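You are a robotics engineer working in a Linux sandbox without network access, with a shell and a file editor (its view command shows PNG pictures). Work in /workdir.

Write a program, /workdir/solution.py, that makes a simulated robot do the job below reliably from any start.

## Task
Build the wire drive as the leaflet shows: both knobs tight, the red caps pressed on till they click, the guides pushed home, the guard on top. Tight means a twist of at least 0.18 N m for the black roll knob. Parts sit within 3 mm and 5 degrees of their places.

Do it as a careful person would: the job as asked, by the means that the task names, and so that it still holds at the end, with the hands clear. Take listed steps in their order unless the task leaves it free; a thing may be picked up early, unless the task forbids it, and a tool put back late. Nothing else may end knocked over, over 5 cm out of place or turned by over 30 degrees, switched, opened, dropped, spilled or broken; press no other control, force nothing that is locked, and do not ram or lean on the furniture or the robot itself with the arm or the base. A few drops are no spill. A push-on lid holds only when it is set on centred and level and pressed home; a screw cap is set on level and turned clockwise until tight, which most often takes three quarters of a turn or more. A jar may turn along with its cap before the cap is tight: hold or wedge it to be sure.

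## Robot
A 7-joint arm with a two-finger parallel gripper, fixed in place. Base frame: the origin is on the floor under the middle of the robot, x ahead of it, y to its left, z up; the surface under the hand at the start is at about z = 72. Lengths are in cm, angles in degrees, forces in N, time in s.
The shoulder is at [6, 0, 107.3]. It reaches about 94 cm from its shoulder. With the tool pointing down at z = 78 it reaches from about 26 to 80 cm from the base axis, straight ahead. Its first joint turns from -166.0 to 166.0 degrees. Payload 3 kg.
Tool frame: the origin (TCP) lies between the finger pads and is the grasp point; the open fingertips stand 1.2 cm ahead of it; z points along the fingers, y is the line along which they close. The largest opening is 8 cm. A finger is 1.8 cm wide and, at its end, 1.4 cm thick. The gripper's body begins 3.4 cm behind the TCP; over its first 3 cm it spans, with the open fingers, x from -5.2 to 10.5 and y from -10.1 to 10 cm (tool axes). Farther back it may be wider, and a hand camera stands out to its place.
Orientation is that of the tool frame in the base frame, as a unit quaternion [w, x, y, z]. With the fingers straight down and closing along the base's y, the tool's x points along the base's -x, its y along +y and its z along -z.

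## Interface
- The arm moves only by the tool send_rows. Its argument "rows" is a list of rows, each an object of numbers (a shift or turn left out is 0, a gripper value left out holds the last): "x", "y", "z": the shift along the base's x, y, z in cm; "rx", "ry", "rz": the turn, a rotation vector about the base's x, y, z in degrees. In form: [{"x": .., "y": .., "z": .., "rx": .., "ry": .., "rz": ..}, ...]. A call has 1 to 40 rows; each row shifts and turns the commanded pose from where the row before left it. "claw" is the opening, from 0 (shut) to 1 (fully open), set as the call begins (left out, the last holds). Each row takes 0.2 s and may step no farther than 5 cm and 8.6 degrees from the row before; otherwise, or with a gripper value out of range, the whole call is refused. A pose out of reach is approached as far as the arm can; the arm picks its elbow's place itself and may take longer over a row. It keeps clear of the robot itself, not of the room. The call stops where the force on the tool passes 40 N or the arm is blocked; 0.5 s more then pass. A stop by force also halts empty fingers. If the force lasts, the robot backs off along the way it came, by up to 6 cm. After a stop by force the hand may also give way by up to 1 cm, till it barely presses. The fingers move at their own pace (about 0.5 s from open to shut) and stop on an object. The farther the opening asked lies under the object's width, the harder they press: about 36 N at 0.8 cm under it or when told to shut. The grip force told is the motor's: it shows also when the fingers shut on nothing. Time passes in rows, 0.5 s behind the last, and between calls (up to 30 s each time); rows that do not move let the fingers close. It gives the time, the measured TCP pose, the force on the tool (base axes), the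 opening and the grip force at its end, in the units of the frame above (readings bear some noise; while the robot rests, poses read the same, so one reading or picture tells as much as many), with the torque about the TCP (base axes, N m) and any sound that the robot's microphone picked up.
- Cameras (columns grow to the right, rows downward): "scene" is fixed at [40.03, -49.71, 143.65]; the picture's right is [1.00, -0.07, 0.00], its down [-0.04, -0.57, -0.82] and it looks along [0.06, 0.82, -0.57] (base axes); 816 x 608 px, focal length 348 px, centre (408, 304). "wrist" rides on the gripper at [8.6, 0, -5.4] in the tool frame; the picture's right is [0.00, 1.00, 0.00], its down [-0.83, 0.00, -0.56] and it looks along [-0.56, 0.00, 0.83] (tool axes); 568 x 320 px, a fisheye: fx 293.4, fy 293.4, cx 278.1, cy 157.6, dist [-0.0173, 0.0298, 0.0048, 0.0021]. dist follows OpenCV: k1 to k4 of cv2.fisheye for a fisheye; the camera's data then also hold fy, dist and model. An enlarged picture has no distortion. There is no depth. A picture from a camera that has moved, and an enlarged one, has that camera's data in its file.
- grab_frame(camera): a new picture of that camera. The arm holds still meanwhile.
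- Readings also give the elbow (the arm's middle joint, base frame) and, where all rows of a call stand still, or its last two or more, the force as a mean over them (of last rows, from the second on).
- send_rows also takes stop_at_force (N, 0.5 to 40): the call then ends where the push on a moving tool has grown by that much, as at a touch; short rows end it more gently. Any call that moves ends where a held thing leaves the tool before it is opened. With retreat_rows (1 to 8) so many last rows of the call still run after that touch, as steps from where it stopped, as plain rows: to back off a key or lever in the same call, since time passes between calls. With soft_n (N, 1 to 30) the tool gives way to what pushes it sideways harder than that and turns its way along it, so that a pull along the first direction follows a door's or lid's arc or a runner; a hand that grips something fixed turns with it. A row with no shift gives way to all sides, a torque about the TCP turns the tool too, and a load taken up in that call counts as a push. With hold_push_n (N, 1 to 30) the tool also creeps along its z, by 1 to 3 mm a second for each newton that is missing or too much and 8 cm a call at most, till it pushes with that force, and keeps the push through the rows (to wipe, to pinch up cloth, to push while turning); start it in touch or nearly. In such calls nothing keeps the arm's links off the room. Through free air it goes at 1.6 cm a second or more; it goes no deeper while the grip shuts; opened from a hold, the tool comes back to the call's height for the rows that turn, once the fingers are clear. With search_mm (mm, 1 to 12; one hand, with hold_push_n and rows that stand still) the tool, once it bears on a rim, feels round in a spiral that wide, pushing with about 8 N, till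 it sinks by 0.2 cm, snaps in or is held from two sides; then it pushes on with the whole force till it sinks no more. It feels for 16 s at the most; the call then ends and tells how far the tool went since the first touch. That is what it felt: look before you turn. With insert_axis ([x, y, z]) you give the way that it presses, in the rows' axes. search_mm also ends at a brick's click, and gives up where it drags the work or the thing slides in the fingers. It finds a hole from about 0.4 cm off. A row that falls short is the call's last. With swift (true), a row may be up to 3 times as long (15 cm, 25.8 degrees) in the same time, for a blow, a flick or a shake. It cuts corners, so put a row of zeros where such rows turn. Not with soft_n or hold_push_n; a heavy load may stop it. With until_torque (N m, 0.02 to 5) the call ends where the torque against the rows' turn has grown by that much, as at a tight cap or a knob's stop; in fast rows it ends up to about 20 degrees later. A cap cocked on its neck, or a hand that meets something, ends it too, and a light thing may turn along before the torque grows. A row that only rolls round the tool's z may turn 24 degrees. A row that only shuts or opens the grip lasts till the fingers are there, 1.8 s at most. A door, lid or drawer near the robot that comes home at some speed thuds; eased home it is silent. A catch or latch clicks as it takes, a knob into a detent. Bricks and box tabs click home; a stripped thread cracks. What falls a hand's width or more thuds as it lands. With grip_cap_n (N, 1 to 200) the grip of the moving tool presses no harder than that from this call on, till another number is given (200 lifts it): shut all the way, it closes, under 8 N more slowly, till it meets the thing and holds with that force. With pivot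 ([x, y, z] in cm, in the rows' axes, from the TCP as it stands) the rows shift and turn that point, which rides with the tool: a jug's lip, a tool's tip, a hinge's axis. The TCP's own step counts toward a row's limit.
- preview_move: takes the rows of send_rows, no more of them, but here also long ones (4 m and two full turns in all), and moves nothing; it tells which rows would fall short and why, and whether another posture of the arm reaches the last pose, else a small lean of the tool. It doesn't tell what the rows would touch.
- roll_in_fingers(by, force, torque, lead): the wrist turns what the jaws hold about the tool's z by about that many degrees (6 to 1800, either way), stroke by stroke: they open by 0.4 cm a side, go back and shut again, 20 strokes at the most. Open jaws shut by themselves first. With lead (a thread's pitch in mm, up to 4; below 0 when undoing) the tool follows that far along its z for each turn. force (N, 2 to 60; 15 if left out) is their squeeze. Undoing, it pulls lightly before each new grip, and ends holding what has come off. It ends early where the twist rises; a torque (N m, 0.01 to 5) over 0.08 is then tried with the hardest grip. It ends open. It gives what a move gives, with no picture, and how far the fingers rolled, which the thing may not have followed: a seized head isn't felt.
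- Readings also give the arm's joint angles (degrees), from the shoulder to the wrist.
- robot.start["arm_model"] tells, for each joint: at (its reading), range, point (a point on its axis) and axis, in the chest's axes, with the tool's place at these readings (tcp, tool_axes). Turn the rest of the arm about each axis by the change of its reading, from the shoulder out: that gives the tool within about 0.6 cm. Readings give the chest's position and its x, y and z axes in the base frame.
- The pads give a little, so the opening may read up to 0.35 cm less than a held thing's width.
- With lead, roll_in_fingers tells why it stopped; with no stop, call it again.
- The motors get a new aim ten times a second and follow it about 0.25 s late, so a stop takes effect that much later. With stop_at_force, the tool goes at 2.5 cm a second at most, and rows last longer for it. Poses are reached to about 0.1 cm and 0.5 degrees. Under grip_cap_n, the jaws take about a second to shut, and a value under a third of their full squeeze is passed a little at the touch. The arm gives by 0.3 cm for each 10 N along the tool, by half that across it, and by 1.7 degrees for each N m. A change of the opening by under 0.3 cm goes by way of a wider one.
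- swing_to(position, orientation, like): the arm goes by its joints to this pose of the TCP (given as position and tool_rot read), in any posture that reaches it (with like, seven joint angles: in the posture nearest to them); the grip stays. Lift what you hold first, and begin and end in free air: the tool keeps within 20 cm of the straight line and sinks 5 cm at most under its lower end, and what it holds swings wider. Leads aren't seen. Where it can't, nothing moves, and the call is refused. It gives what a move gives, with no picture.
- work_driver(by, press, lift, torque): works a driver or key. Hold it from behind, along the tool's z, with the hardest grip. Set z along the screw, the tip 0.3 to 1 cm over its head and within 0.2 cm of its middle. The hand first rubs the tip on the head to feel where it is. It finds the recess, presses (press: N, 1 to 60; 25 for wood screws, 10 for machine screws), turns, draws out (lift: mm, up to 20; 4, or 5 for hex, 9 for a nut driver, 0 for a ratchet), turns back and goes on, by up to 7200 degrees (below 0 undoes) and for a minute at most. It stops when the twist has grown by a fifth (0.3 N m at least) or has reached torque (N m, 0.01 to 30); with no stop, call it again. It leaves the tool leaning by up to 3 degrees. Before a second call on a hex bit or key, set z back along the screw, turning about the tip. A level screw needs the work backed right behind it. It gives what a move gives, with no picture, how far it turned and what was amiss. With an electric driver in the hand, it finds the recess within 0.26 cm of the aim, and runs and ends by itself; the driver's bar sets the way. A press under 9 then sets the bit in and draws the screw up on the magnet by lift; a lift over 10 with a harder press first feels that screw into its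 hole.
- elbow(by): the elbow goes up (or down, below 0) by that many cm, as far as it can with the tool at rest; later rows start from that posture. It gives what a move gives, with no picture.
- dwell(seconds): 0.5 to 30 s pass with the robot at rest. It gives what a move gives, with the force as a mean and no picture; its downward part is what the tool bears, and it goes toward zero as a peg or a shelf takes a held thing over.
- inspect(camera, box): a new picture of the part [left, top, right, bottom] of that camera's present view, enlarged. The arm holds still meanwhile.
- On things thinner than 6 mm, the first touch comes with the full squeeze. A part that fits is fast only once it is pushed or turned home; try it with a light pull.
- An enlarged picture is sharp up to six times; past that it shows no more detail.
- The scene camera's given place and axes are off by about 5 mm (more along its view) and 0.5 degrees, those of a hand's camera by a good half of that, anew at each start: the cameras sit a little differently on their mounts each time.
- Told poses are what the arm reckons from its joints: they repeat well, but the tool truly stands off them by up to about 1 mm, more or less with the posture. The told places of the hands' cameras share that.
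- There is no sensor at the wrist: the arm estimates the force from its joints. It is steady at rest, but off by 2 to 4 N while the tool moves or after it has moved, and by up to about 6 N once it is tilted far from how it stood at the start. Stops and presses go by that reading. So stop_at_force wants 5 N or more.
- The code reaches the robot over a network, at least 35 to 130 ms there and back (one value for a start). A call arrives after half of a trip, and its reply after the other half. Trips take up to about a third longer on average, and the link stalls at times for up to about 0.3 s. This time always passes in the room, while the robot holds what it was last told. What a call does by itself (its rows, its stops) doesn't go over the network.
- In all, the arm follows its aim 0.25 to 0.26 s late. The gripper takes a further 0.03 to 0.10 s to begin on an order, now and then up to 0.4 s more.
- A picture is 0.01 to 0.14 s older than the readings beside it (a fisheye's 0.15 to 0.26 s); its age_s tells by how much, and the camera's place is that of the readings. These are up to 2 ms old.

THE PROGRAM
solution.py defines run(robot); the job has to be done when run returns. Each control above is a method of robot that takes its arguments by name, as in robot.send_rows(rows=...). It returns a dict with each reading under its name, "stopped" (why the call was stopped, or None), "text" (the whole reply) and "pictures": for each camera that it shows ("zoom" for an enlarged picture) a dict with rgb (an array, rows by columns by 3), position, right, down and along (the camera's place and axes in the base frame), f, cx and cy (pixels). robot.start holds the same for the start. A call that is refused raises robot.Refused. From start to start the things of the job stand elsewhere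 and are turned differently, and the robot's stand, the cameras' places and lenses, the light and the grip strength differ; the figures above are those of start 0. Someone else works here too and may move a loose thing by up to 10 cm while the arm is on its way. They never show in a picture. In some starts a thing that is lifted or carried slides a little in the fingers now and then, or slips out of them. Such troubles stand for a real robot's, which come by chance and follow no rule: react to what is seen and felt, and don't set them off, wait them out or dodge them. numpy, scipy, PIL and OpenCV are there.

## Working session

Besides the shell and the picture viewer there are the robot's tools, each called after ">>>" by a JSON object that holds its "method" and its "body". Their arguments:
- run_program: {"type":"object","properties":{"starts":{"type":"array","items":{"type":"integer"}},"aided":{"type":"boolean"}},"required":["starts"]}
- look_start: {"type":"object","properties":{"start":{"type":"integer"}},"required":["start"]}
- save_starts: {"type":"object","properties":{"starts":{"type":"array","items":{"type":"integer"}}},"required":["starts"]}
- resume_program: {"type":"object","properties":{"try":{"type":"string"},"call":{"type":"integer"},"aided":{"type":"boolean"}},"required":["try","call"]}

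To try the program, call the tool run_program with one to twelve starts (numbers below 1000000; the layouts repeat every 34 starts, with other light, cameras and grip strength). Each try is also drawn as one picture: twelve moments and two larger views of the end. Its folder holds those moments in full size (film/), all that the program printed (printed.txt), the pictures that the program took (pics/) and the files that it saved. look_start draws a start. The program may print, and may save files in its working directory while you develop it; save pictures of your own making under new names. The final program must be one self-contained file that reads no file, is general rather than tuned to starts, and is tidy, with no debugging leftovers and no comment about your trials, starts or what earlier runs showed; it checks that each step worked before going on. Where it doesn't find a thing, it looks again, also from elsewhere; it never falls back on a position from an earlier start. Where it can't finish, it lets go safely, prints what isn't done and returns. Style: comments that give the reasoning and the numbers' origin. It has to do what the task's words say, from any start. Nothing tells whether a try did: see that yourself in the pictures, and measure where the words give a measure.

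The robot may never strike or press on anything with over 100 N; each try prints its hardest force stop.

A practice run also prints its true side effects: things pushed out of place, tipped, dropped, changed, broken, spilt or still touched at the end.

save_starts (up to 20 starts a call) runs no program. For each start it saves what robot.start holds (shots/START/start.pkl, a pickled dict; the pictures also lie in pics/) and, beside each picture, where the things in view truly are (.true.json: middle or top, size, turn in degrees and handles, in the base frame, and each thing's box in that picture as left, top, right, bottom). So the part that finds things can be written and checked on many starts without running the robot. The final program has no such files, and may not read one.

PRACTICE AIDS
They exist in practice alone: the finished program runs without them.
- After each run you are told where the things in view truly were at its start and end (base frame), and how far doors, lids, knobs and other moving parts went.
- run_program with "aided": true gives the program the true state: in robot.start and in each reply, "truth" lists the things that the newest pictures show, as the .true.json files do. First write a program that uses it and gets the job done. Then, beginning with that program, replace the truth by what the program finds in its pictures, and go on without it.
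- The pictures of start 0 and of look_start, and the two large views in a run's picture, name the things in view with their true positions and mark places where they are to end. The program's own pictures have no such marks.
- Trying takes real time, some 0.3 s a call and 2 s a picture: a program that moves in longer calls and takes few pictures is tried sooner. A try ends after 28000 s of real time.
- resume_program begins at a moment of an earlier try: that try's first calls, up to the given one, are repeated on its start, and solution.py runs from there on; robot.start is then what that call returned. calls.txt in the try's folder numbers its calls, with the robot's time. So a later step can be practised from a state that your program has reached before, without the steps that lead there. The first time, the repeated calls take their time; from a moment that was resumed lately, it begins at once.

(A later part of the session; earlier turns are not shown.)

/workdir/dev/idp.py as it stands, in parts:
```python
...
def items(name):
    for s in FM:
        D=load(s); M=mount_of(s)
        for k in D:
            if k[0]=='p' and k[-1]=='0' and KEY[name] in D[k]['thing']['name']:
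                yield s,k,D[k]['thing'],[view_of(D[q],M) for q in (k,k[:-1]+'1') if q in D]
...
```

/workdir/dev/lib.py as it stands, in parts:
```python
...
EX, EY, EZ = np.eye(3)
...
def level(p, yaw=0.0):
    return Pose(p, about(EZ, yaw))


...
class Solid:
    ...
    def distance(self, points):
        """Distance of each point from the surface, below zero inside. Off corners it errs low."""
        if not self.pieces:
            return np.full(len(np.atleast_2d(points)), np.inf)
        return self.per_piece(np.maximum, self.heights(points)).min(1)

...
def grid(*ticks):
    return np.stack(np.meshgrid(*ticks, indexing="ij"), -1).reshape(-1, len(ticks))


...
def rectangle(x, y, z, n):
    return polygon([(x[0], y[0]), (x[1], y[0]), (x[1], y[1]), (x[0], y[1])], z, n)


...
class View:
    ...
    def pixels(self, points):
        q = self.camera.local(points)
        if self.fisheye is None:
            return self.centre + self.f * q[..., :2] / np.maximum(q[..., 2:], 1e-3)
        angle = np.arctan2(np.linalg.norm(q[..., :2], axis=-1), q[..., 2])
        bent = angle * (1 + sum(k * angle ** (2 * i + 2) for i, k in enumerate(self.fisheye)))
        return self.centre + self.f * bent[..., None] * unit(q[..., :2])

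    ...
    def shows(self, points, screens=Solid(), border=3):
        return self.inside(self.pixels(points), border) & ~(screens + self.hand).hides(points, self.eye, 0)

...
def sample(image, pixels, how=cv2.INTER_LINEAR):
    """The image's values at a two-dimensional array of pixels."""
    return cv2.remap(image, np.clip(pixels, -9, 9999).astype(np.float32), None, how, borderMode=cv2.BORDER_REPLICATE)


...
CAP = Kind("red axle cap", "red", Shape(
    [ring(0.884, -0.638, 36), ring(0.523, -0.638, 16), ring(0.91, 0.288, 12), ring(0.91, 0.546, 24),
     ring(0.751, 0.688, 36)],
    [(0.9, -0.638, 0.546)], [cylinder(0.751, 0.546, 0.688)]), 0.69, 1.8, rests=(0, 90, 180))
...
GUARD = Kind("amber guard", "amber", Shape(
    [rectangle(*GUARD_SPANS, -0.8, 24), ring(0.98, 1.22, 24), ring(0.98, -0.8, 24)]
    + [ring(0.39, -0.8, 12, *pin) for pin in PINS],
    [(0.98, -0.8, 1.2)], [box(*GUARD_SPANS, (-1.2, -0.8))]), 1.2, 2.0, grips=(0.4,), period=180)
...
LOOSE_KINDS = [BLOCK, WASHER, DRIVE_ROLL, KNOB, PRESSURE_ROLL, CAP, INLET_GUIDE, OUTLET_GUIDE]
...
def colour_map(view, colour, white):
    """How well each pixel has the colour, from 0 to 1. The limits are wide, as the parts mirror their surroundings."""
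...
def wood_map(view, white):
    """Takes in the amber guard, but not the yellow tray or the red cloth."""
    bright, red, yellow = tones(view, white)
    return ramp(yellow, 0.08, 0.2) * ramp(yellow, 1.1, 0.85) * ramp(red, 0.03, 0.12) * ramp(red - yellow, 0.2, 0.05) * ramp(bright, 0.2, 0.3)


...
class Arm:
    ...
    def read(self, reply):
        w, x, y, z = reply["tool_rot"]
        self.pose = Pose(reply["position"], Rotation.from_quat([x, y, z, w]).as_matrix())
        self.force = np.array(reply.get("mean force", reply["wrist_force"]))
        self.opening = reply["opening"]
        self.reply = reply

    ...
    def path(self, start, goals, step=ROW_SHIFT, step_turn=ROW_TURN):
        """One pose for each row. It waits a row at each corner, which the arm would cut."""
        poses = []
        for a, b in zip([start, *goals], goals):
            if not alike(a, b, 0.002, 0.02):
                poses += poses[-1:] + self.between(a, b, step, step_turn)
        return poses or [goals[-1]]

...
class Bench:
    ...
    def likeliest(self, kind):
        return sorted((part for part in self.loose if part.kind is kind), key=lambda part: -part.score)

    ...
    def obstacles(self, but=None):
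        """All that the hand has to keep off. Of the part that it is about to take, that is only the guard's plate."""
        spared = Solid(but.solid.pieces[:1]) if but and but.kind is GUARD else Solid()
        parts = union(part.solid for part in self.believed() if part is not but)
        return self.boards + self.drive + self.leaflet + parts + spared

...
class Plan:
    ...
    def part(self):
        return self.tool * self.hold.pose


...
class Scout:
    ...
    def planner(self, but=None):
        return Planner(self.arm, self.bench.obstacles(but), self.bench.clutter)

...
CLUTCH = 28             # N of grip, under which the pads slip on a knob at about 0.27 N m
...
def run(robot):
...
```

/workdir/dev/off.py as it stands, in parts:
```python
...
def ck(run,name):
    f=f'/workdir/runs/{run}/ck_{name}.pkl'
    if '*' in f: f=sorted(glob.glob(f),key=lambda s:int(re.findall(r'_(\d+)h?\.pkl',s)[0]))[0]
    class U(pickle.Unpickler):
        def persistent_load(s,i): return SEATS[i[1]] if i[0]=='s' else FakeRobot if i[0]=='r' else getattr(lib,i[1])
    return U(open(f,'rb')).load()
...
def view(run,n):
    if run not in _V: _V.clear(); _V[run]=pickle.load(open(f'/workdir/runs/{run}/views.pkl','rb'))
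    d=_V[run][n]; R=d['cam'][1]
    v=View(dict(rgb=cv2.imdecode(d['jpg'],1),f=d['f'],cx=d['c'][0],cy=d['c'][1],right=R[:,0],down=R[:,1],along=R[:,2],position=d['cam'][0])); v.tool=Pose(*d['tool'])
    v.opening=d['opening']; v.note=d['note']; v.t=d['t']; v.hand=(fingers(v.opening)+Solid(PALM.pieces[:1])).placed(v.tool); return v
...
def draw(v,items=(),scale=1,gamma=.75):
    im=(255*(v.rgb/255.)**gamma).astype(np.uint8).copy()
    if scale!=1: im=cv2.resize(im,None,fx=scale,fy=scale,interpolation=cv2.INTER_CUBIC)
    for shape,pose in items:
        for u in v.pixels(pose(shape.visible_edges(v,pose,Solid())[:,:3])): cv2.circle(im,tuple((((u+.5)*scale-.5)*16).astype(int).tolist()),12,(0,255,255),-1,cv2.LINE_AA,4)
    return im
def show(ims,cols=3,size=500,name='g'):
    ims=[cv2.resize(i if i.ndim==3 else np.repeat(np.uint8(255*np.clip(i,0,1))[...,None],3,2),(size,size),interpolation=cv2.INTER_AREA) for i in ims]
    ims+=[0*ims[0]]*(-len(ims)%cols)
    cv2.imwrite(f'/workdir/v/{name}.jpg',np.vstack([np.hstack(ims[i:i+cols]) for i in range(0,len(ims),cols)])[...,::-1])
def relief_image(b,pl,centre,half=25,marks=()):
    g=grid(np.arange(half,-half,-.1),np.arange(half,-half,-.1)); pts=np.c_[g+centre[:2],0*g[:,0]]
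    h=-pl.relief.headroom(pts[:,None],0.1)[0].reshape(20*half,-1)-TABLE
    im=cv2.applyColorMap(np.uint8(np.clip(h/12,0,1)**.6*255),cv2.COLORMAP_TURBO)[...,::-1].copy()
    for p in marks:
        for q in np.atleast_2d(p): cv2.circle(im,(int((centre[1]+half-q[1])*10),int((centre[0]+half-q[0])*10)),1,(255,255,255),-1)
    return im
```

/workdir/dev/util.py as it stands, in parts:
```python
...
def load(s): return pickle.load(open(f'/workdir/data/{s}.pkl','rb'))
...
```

```bash
cd /workdir; export OMP_NUM_THREADS=1 OPENBLAS_NUM_THREADS=1; cat > /tmp/a.py <<'EOF'
import sys; sys.path.insert(0,'/workdir/dev')
from off import *
import os
for d in sorted(glob.glob('/workdir/runs/02[135]_*')):
    L=open(d+'/printed.txt').read().split('\n'); run=os.path.basename(d)
    try: e=[i for i,l in enumerate(L) if 'entered brass guide block' in l][0]
    except IndexError: continue
    g=[i for i,l in enumerate(L[:e]) if '  grip ' in l][-1]
    H=[]
    for l in L[g-1:e]:
        m=re.search(r'hold #(\d+) a=(\S+) open \S+ \[(.*?)\] axis \[(.*?)\]',l)
        if m: H.append((np.array(m[3].split(),float),np.array(m[4].split(),float)))
    off=float(L[e].split('|')[1].split()[0]); stops=[l for l in L[g:e] if 'stopped in row' in l]
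    tips=[round(p[0]-1.9*a[0],2) for p,a in H]
    pr=[float(L[i+2].split('proud')[1].split()[0]) for i in range(g,e-2) if 'stopped in row' in L[i] and 'proud' in L[i+2]]
    print(run[4:],'true tip x %.2f'%(tips[-1]+off),'est',np.array(tips[:3]),'z',np.array([round(p[2],2) for p,a in H[:3]]),'stops',len(stops),np.array(pr[:8]))
b=ck('025_start110','9_*'); part=[p for p in b.bench.likeliest(CAP) if p.pose.p[0]>52][0]
ims=[relief_image(b,b.planner(part),part.pose.p,15,[part.pose.p]),draw(view('025_start110',80)),draw(view('025_start110',5))]
show(ims,3,420)
EOF
python3 /tmp/a.py; grep "plan \|===\|put down" runs/025_start110/printed.txt | sed -n '/=== 9/,/=== 11/p' | cut -c1-110; cat src/25_fit.py | sed -n '/^def fit/,/^def /p' | head -32
```

```text
start103 true tip x -0.11 est [-0.05 -0.05 -0.12] z [1.33 1.34 1.44] stops 0 []
start105 true tip x 0.09 est [0.05 0.03 0.06] z [1.4  1.44 1.41] stops 0 []
start112 true tip x -0.00 est [-0.08 -0.11 -0.03] z [1.37 1.39 1.34] stops 0 []
start116 true tip x 0.12 est [ 0.03 -0.01  0.04] z [1.36 1.43 1.39] stops 0 []
start122 true tip x 0.02 est [-0.01 -0.05  0.01] z [1.33 1.39 1.34] stops 0 []
start125 true tip x -0.04 est [-0.04 -0.08 -0.02] z [1.35 1.36 1.34] stops 0 []
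start104 true tip x 0.12 est [ 0.06 -0.03  0.09] z [1.25 1.35 1.26] stops 0 []
start110 true tip x -0.07 est [-0.17 -0.18 -0.14] z [1.45 1.46 1.43] stops 13 [0.89 0.97 0.87 0.92 0.89 0.93 0.89 0.94]
start111 true tip x -0.04 est [-0.06 -0.13 -0.02] z [1.39 1.47 1.38] stops 0 []
start114 true tip x 0.00 est [-0.05 -0.07 -0.01] z [1.45 1.46 1.41] stops 16 [1.02 1.08 0.98 0.92 1.05 1.06 1.02 1.02]
start118 true tip x -0.09 est [-0.13 -0.16 -0.08] z [1.44 1.46 1.39] stops 0 []
start124 true tip x 0.04 est [-0.02 -0.07 -0.  ] z [1.41 1.47 1.41] stops 0 []
start150 true tip x -0.01 est [0.03 0.03 0.04] z [1.21 1.23 1.21] stops 1 [0.12]
start156 true tip x 0.11 est [0.05 0.03 0.06] z [1.41 1.46 1.42] stops 1 [0.99]
[ 652.5] === 9 red axle cap 
[ 655.7]   plan 128.95 [55.692 34.761 73.595] yaw -80 lean 50 [-0.192 -0.043  0.851] askew 41 2.3s
[ 664.0] === 9 red axle cap 
[ 682.7]   plan 0.91 [46.754 32.936 73.462] yaw 86 lean 0 [-0.   -0.    0.83] askew 0 0.8s
[ 717.7] === 10 red axle cap 
[ 720.8]   plan 128.97 [55.703 34.732 73.595] yaw -80 lean 50 [-0.192 -0.043  0.851] askew 41 2.7s
[ 729.4] === 10 red axle cap 
[ 748.0]   plan 128.98 [55.622 34.781 73.591] yaw -80 lean 50 [-0.192 -0.043  0.851] askew 41 1.7s
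[ 778.6]   put down [ 1.5   55.5   73.819]
[ 778.6] === 10 red axle cap 
[ 782.1]   plan 1.15 [ 1.763 55.577 74.664] yaw -225 lean 0 [0.   0.   0.83] askew 0 0.8s
[ 813.9] === 11 white inlet guide 
def fit(shape, pose, views, spread, reaches, screens=Solid()):
    """Moves a shape till its edges lie on those in the views, looking for them within
    ever smaller reaches. `spread` says how far each of its six freedoms may be off.
    Returns the pose and the share of its edges that the pictures bear out."""
    x, spread = np.zeros(6), np.maximum(spread, 1e-5)
    for reach in reaches:
        pairs = [Pairing(view, shape, nudged(pose, x), reach, screens) for view in views]
        weight = np.concatenate([pair.weight for pair in pairs])
        if len(weight) < 8:
            return pose, 0.0
        width = np.concatenate([np.full(len(pair.weight), pair.reach / 3) for pair in pairs])

        def misses(y):
            return np.concatenate([pair.misses(nudged(pose, y)) for pair in pairs]) / width

        miss = misses(x)
        slope = np.array([misses(x + 1e-3 * step) - miss for step in np.eye(6)]).T / 1e-3
        change = np.zeros(6)
        for _ in range(5):
            # Far-off pairs are mostly mistaken ones, so they count less and less.
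            trust = 0.3 * weight / (1 + (miss + slope @ change) ** 2) ** 2
            change = -np.linalg.solve(slope.T @ (slope * trust[:, None]) + np.diag(spread ** -2.0),
                                      slope.T @ (trust * miss) + x / spread ** 2)
        x += change
    pose = nudged(pose, x)
    # A glimpse of one or two edges proves little, however well they match.
    return pose, float(sum(pair.agreement(pose).sum() for pair in pairs) / max(len(weight), 40))


def rate_shifts(shape, pose, view, shifts, blur, screens=Solid()):
```

View /workdir/v/g.jpg

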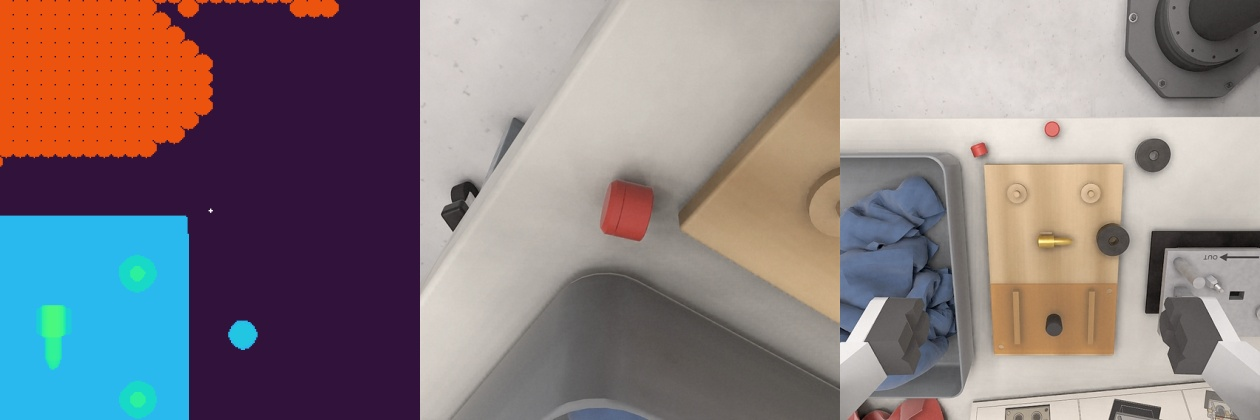

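```bash
cd /workdir; export OMP_NUM_THREADS=1 OPENBLAS_NUM_THREADS=1
cat > /tmp/a.py <<'EOF'
import sys,json,os; sys.path.insert(0,'/workdir/dev')
from off import *
seen={}
names=[k.name for k in LOOSE_KINDS+[GUARD]]
for n in range(34):
    for f in glob.glob(f'/workdir/shots/{n}/pics/*.true.json'):
        for t in json.load(open(f))['things']:
            if t['name'] not in names and 'board' not in t['name'] and 'wire' not in t['name']: seen.setdefault(t['name'],{})[n]=t
for k,v in seen.items():
    t=list(v.values())[0]; print(k,len(v),{a:t[a] for a in t if a in('size','foot_top_z')},sorted({tuple(np.round(t['centre'][:2]).astype(int).tolist()) for t in v.values()})[:8])
ims=[]
for run in ('025_start110','025_start156','025_start124'):
    b=ck(run,'survey1'); n=int(run.split('start')[1])%34
    ms=[]
    for k,v in seen.items():
        if n in v: t=v[n]; ms.append(level([*t['centre'][:2],0],t['yaw'])(rectangle(*[(-s/2,s/2) for s in t['size'][:2]],0,80)[:,:3]))
    if n in (8,20): ms.append(level([75,56,0],-90)(rectangle((-20,20),(-15,15),0,40)[:,:3]))
    ims.append(relief_image(b,b.planner(),b.bench.table.p,60,ms))
show(ims,3,520)
EOF
python3 /tmp/a.py
```

```text
folded blue t-shirt 2 {'size': [28.6, 37.2, 2.0], 'foot_top_z': [74.0, 75.9]} [(-27, 53), (18, 63)]
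```

View /workdir/v/g.jpg

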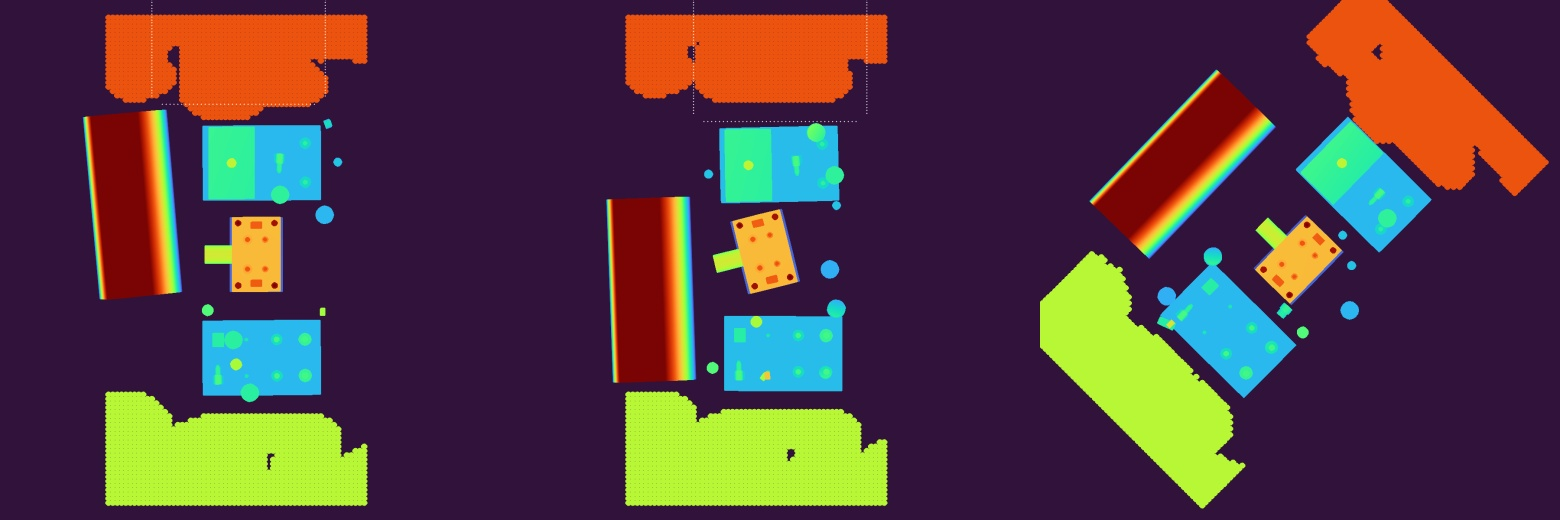

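```bash
cd /workdir; export OMP_NUM_THREADS=1 OPENBLAS_NUM_THREADS=1; cat > /tmp/a.py <<'EOF'
import sys,json,os; sys.path.insert(0,'/workdir/dev')
from off import *
ims=[]
for run in ('025_start110','025_start156','025_start124','025_start114'):
    b=ck(run,'survey1'); views=[view(run,i) for i in range(1,7)]; table=b.bench.table; white=b.white
    b.bench.loose=b.bench.likeliest(GUARD); known=b.bench.obstacles()
    u, v = np.arange(-56, 57), np.arange(-24, 36); out=[]
    for h in (1.0,5.5):
        points = table(grid(u, v, [h])); taken = known.distance(points*[1,1,0]+EZ*73) > 0.6
        for w in views:
            bare = np.float32(np.maximum(wood_map(w, white), colour_map(w, "table", white)))
            taken &= ~w.shows(points, known) | (sample(bare, w.pixels(points[None]))[0] < 0.5)
        out.append(taken.reshape(len(u),-1))
    board=(known.distance(table(grid(u,v,[1.0])))<0).reshape(len(u),-1)
    im=np.dstack([out[0]*255,out[1]*200,board*255]).astype(np.uint8).transpose(1,0,2)[::-1]
    ims.append(cv2.resize(im,None,fx=5,fy=5,interpolation=cv2.INTER_NEAREST))
cv2.imwrite('/workdir/v/g.jpg',np.vstack([np.hstack(ims[:2]),np.hstack(ims[2:])])[...,::-1])
EOF
python3 /tmp/a.py
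```

```text
(no output)
```

View /workdir/v/g.jpg

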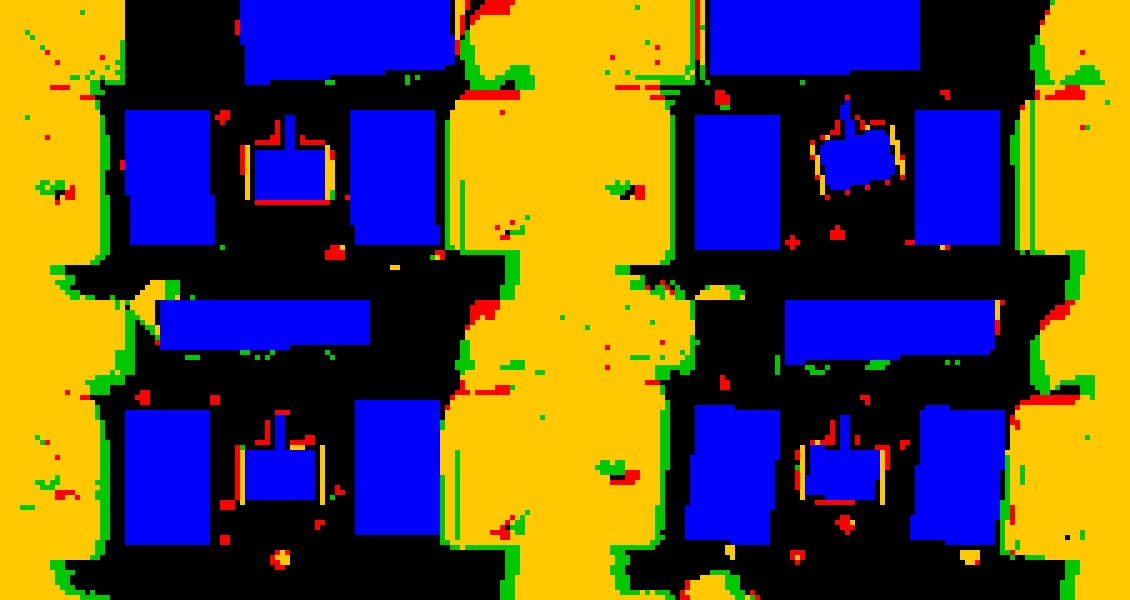

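```bash
cd /workdir; ls; wc -l src/*.py; cat dev/build.sh; cat dev/xc.py; cat dev/ed.py
```

```text
data
dev
pics
runs
shots
solution.py
src
start0
v
    11 src/00_head.py
   242 src/10_geometry.py
    96 src/20_view.py
    85 src/25_fit.py
   221 src/30_models.py
   234 src/35_find.py
    99 src/40_survey.py
   185 src/50_arm.py
   376 src/55_plan.py
   206 src/60_look.py
   119 src/70_build.py
   276 src/80_assemble.py
    12 src/90_run.py
  2162 total
#!/bin/bash
cd /workdir; cat src/*.py "$@" > solution.py; cat src/*.py > dev/lib.py; python3 -c "import ast;ast.parse(open('solution.py').read())"
CLUTCH=100
def sub(f,a,b):
    f='/workdir/'+f; s=open(f).read(); assert s.count(a)==1,(f,s.count(a),a); open(f,'w').write(s.replace(a,b))
def cut(f,a,z,b):
    """replace from a up to (not including) z"""
    f='/workdir/'+f; s=open(f).read(); i=s.index(a); j=s.index(z,i+1) if z else len(s); open(f,'w').write(s[:i]+b+s[j:])
```

```bash
cd /workdir; cat src/00_head.py src/10_geometry.py src/40_survey.py
```

```text
"""Builds the wire drive in the leaflet's order."""

from copy import copy
from dataclasses import dataclass
from functools import cached_property
from itertools import compress

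import cv2
import numpy as np
from scipy.spatial import ConvexHull
from scipy.spatial.transform import Rotation


# ---------------------------------------------------------------------------
# Geometry (cm and degrees throughout)
# ---------------------------------------------------------------------------

EX, EY, EZ = np.eye(3)


def turn(vector):
    """Rotation matrix of a rotation vector given in degrees."""
    return Rotation.from_rotvec(vector, degrees=True).as_matrix()


def turn_vector(matrix):
    return Rotation.from_matrix(matrix).as_rotvec(degrees=True)


def unit(v):
    return v / (np.linalg.norm(v, axis=-1, keepdims=True) + 1e-12)


def wrap(angle, period=360):
    return (angle + period / 2) % period - period / 2


def dot(a, b):
    return (a * b).sum(-1)


def heading(v):
    return np.degrees(np.arctan2(v[..., 1], v[..., 0]))


def angle_between(a, b):
    return np.degrees(np.arccos(np.clip(dot(unit(a), unit(b)), -1, 1)))


def shortest_turn(a, b):
    """The smallest rotation that takes direction a to direction b."""
    axis = np.cross(a, b)
    if np.linalg.norm(axis) < 1e-6:
        axis = np.cross(a, EX if abs(a[0]) < 0.9 else EY)
    return turn(unit(axis) * angle_between(a, b))


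class Pose:
    """A rigid placement, or an array of them: pose * pose chains them, pose(points) maps points."""

    def __init__(self, p=(0, 0, 0), R=np.eye(3)):
        self.p, self.R = np.array(p, float), np.array(R, float)

    def __mul__(self, other):
        return Pose(self.p + (self.R @ other.p[..., None])[..., 0], self.R @ other.R)

    def __getitem__(self, index):
        return Pose(self.p[index], self.R[index])

    def __call__(self, points):
        offset = self.p[:, None] if self.p.ndim > 1 and np.ndim(points) > 1 else self.p
        return np.asarray(points, float) @ self.R.swapaxes(-1, -2) + offset

    def local(self, points):
        return (np.asarray(points, float) - self.p) @ self.R

    def inverse(self):
        back = self.R.swapaxes(-1, -2)
        return Pose(-(back @ self.p[..., None])[..., 0], back)

    def shifted(self, by):
        return Pose(self.p + by, self.R)

    @property
    def axis(self):
        return self.R[..., 2]

    @property
    def yaw(self):
        return heading(self.R[..., 0])


def about(axis, angle):
    return turn(np.multiply.outer(angle, axis))


def level(p, yaw=0.0):
    return Pose(p, about(EZ, yaw))


def spun(pose, angle):
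    return pose * Pose(R=about(EZ, angle))


def stacked(poses):
    return Pose([pose.p for pose in poses], [pose.R for pose in poses])


class Solid:
    """A union of convex pieces. Each is the planes of its faces (outward normal and
    offset) and a wire of points along its sharp edges."""

    def __init__(self, pieces=()):
        self.pieces = list(pieces)

    def __add__(self, other):
        return Solid(self.pieces + other.pieces)

    @cached_property
    def planes(self):
        return np.vstack([planes for planes, _ in self.pieces])

    @cached_property
    def wire(self):
        return np.vstack([wire for _, wire in self.pieces])

    def per_piece(self, operation, values):
        starts = np.cumsum([0] + [len(planes) for planes, _ in self.pieces[:-1]])
        return operation.reduceat(values, starts, axis=1)

    def placed(self, pose):
        turned = [(planes[:, :3] @ pose.R.T, planes[:, 3], wire) for planes, wire in self.pieces]
        return Solid((np.c_[normals, offsets - normals @ pose.p], pose(wire)) for normals, offsets, wire in turned)

    def heights(self, points):
        return np.atleast_2d(points) @ self.planes[:, :3].T + self.planes[:, 3]

    def distance(self, points):
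        """Distance of each point from the surface, below zero inside. Off corners it errs low."""
        if not self.pieces:
            return np.full(len(np.atleast_2d(points)), np.inf)
        return self.per_piece(np.maximum, self.heights(points)).min(1)

    def near(self, points, reach):
        """The pieces within reach of any of the points."""
        if not self.pieces:
            return self
        close = self.per_piece(np.maximum, self.heights(points)).min(0) < reach
        return Solid(compress(self.pieces, close))

    def skin(self, spacing):
        """Points all over its surface."""
        points = []
        for planes, wire in self.pieces:
            spans = zip(wire.min(0), wire.max(0))
            cloud = grid(*[np.linspace(a, b, int((b - a) / spacing) + 2) for a, b in spans])
            heights = cloud @ planes[:, :3].T + planes[:, 3]
            onto_faces = cloud - heights.max(1, keepdims=True) * planes[heights.argmax(1), :3]
            points += [wire, onto_faces[abs(heights.max(1)) < spacing / 2]]
        points = np.vstack(points)
        return points[self.distance(points) < 0.05]

    def hides(self, points, eye, grow):
        """Which points it hides from the eye, with its faces moved out by `grow`."""
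        if not self.pieces or not len(points):
            return np.zeros(len(points), bool)
        start = self.heights(points) - grow
        rise = self.heights(eye) - grow - start
        crossing = -start / np.where(abs(rise) < 1e-9, 1e-9, rise)
        enter = self.per_piece(np.maximum, np.where(rise < 0, crossing, 0))
        leave = self.per_piece(np.minimum, np.where(rise < 0, 1, crossing))
        return (np.maximum(enter, 0) < np.minimum(leave, 1)).any(1)


def convex(corners, spacing=0.4):
    hull = ConvexHull(corners)
    wire = [hull.points[hull.vertices]]
    for face, neighbours in enumerate(hull.neighbors):
        for k, other in enumerate(neighbours):
            if face < other and angle_between(hull.equations[face, :3], hull.equations[other, :3]) > 25:
                a, b = hull.points[np.delete(hull.simplices[face], k)]
                wire.append(np.linspace(a, b, int(np.linalg.norm(b - a) / spacing) + 2)[1:-1])
    return Solid([(np.unique(hull.equations.round(5), axis=0), np.vstack(wire))])


def grid(*ticks):
    return np.stack(np.meshgrid(*ticks, indexing="ij"), -1).reshape(-1, len(ticks))


def box(x, y, z, spacing=0.4):
    """A box from its (from, to) spans along x, y and z."""
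    return convex(grid(x, y, z), spacing)


def cylinder(radius, z0, z1, x=0.0, y=0.0):
    return convex(np.vstack([ring(radius, z, 16, x, y)[:, :3] for z in (z0, z1)]), 1.0)


def union(solids):
    return sum(solids, Solid())


# Edges are arrays with one row for each sample: its point, then its direction.

def line(a, b, n):
    a, b = np.array(a, float), np.array(b, float)
    along = 0.05 + 0.9 * (np.arange(n) + 0.5) / n       # corners are left out
    return np.c_[a + along[:, None] * (b - a), np.tile(unit(b - a), (n, 1))]


def polygon(corners, z, n):
    return np.vstack([line([*a, z], [*b, z], n) for a, b in zip(corners, np.roll(corners, -1, 0))])


def rectangle(x, y, z, n):
    return polygon([(x[0], y[0]), (x[1], y[0]), (x[1], y[1]), (x[0], y[1])], z, n)


def hexagon(across_flats, z, n, x=0.0, y=0.0):
    """Its corners point along y."""
    t = np.radians(np.arange(30, 390, 60))
    return polygon(across_flats / 3 ** 0.5 * np.c_[np.cos(t), np.sin(t)] + [x, y], z, n)


def ring(radius, z, n, x=0.0, y=0.0):
    t = np.arange(n) * 2 * np.pi / n
    c, s = np.cos(t), np.sin(t)
    return np.c_[x + radius * c, y + radius * s, z + 0 * t, -s, c, 0 * t]


def lobes(radius, depth, z, count=8):
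    """A wavy ring, with a crest on x."""
    t = np.arange(6 * count) * np.pi / (3 * count)
    r, dr = radius + depth * np.cos(count * t), -count * depth * np.sin(count * t)
    c, s = np.cos(t), np.sin(t)
    return np.c_[r * c, r * s, z + 0 * t, unit(np.c_[dr * c - r * s, dr * s + r * c, 0 * t])]


def cuboid(x, y, z, n):
    uprights = [line([a, b, z[0]], [a, b, z[1]], n) for a in x for b in y]
    return np.vstack([rectangle(x, y, height, n) for height in z] + uprights)


def flanks(eye, radius, z0, z1, x=0.0, y=0.0):
    """The two lines along which an upright cylinder's wall turns from the eye."""
    d = eye[:2] - [x, y]
    towards, spread = np.arctan2(d[1], d[0]), np.arccos(min(1, radius / (np.hypot(*d) + 1e-9)))
    feet = [(x + radius * np.cos(t), y + radius * np.sin(t)) for t in (towards - spread, towards + spread)]
    return np.vstack([line([*foot, z0], [*foot, z1], 6) for foot in feet])


def moved_edges(pose, edges):
    return np.c_[pose(edges[:, :3]), edges[:, 3:] @ pose.R.T]


# ---------------------------------------------------------------------------
# Finding the large things
# ---------------------------------------------------------------------------

BOARD_OFFSET = 22.0     # from the table's frame to either board


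def table_colour(views):
    """The table fills most of a picture's pale, bright part."""
    pixels = np.vstack([view.rgb[::4, ::4].reshape(-1, 3) for view in views]).astype(float)
    pale = pixels.min(1) > 0.65 * pixels.max(1)
    return np.median(pixels[pale & (pixels.mean(1) >= np.median(pixels[pale].mean(1)))], 0)


def wood_map(view, white):
    """Takes in the amber guard, but not the yellow tray or the red cloth."""
    bright, red, yellow = tones(view, white)
    return ramp(yellow, 0.08, 0.2) * ramp(yellow, 1.1, 0.85) * ramp(red, 0.03, 0.12) * ramp(red - yellow, 0.2, 0.05) * ramp(bright, 0.2, 0.3)


def find_table(views):
    """A frame between the two boards, x from the roll board to the guard board. It is sought
    in a plan of 1 cm cells, as the place with wood at both boards and none around them."""
    ticks, wood = np.arange(-110, 111), 0
    cells = grid(ticks, ticks, [BOARD_TOP])
    for view in views:
        pixels = view.pixels(cells).reshape(len(ticks), -1, 2)
        wood = np.maximum(wood, sample(np.float32(wood_map(view, table_colour([view]))), pixels) * view.inside(pixels))
    options = []
    for yaw in range(0, 360, 3):
        u, v, _ = abs(level([0, 0, 0], yaw).local(grid(np.arange(-38, 39), np.arange(-38, 39), [0]))).T.reshape(3, 77, 77)
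        outside = np.maximum(abs(u - BOARD_OFFSET) - 8.5, v - 13.5)
        rating = cv2.filter2D(wood, -1, np.select([outside < 0, outside < 4], [1.0, -1.0]))
        rating = np.where(abs(wrap(heading(cells) - yaw - 90)) < 60, rating.ravel(), -1)      # y points away
        options.append((rating.max(), yaw, cells[rating.argmax()]))
    _, yaw, middle = max(options, key=lambda option: option[0])
    return level([*middle[:2], TABLE], yaw)


def find_shape(shape, around, reach, yaws, views, screens=Solid(), step=0.4, play=0.2):
    """Finds a level thing by its edges, within reach of a pose and turned from it by about one
    of the yaws. `play` is the doubt about its height, with which that about its tilt grows."""
    ticks = np.arange(-reach, reach + 0.01, step)
    shifts, guesses = grid(ticks, ticks, [0]), []
    for yaw in yaws:
        pose = spun(around, yaw)
        rating = sum(rate_shifts(shape, pose, view, shifts, 0.4 * step, screens) for view in views)
        guesses.append((rating.max(), pose.shifted(shifts[rating.argmax()])))
    spread, reaches = [1, 1, play, 25 * play ** 2, 25 * play ** 2, 5], [1.5 * step, step, 0.3, 0.2, 0.12, 0.1]
    guesses.sort(key=lambda guess: -guess[0])
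    return max((fit(shape, pose, views, spread, reaches, screens) for _, pose in guesses[:5]), key=lambda found: found[1])


def find_guard(around, reach, yaws, views, screens):
    """The guard may lie on its rails, on a board or on the table."""
    best = around, 0.0
    for height in (around.p[2], BOARD_TOP + 1.2, TABLE + 1.2):
        if best[1] < 0.6:
            found = find_shape(GUARD.shape, level([*around.p[:2], height], around.yaw), reach, yaws, views, screens, play=0.45)
            best = max(best, found, key=lambda found: found[1])
    return Part(GUARD, *best)


def find_leaflet(table, views):
    """Its eleven drawings are darker than the paper between them; its ruled lines then give the exact place."""
    drawings = np.vstack([grid((-15, -5, 5, 15), (14, 23), [0]), grid((-15, -2.5, 12.5), [5.2], [0])])
    paper = np.vstack([grid((-20, -10, 0, 10, 20), (12, 16, 21, 25), [0]), grid((-20, -10, 5, 20), (3, 7), [0])])
    shifts, guesses = grid(np.arange(-25, 25), np.arange(8, 40, 0.7), [0]) @ table.R.T, []
    shades = [cv2.GaussianBlur(np.log(view.smooth.mean(2)), (0, 0), 1.0 * view.scale(table(EY * 25))) for view in views]
    masks = [np.float32(np.pad(1 - silhouette(view, view.hand)[1:-1, 1:-1], 1)) for view in views]
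    for yaw in range(-30, 31, 3):
        sheet, rating = spun(table, yaw) * SHEET, 0
        for view, shade, mask in zip(views, shades, masks):
            means, counts = [], []
            for spots in (paper, drawings):
                pixels = view.shifted_pixels(sheet(spots), shifts)
                seen = sample(mask, pixels)
                means.append((sample(shade, pixels) * seen).sum(1) / (seen.sum(1) + 1e-6))
                counts.append(seen.mean(1))
            rating = rating + np.minimum(means[0] - means[1], 0.3) * np.minimum(*counts)
        guesses.append((rating.max(), spun(table, yaw).shifted(shifts[rating.argmax()])))
    return find_shape(LEAFLET, max(guesses, key=lambda guess: guess[0])[1], 3, range(-6, 7), views[1:], step=0.2)


def find_clutter(table, views, white, known):
    """Columns (x, y, top) on a 1 cm grid over the large things beside the boards: the shirts and the
    tray at one end, the taller bin at the other. A place is free if any picture shows table or wood behind it."""
    u, v = np.arange(-56, 57), np.arange(-24, 36)
    points = table(grid(u, v, [1.0]))
    taken = known.distance(points) > 0.6
    for view in views:
        bare = np.float32(np.maximum(wood_map(view, white), colour_map(view, "table", white)))
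        taken &= ~view.shows(points, known) | (sample(bare, view.pixels(points[None]))[0] < 0.5)
    taken = taken.reshape(len(u), -1) & (abs(u) > BOARD_OFFSET + 6)[:, None]
    large = cv2.dilate(cv2.morphologyEx(np.uint8(taken), cv2.MORPH_OPEN, disc(3)), disc(1))
    points[:, 2] = TABLE + np.where(grid(u, v)[:, 0] < 0, 4.2, 8.5)
    return points[(large.ravel() > 0) & (known.distance(points * [1, 1, 0] + EZ * BOARD_TOP) > 0.6)]
```

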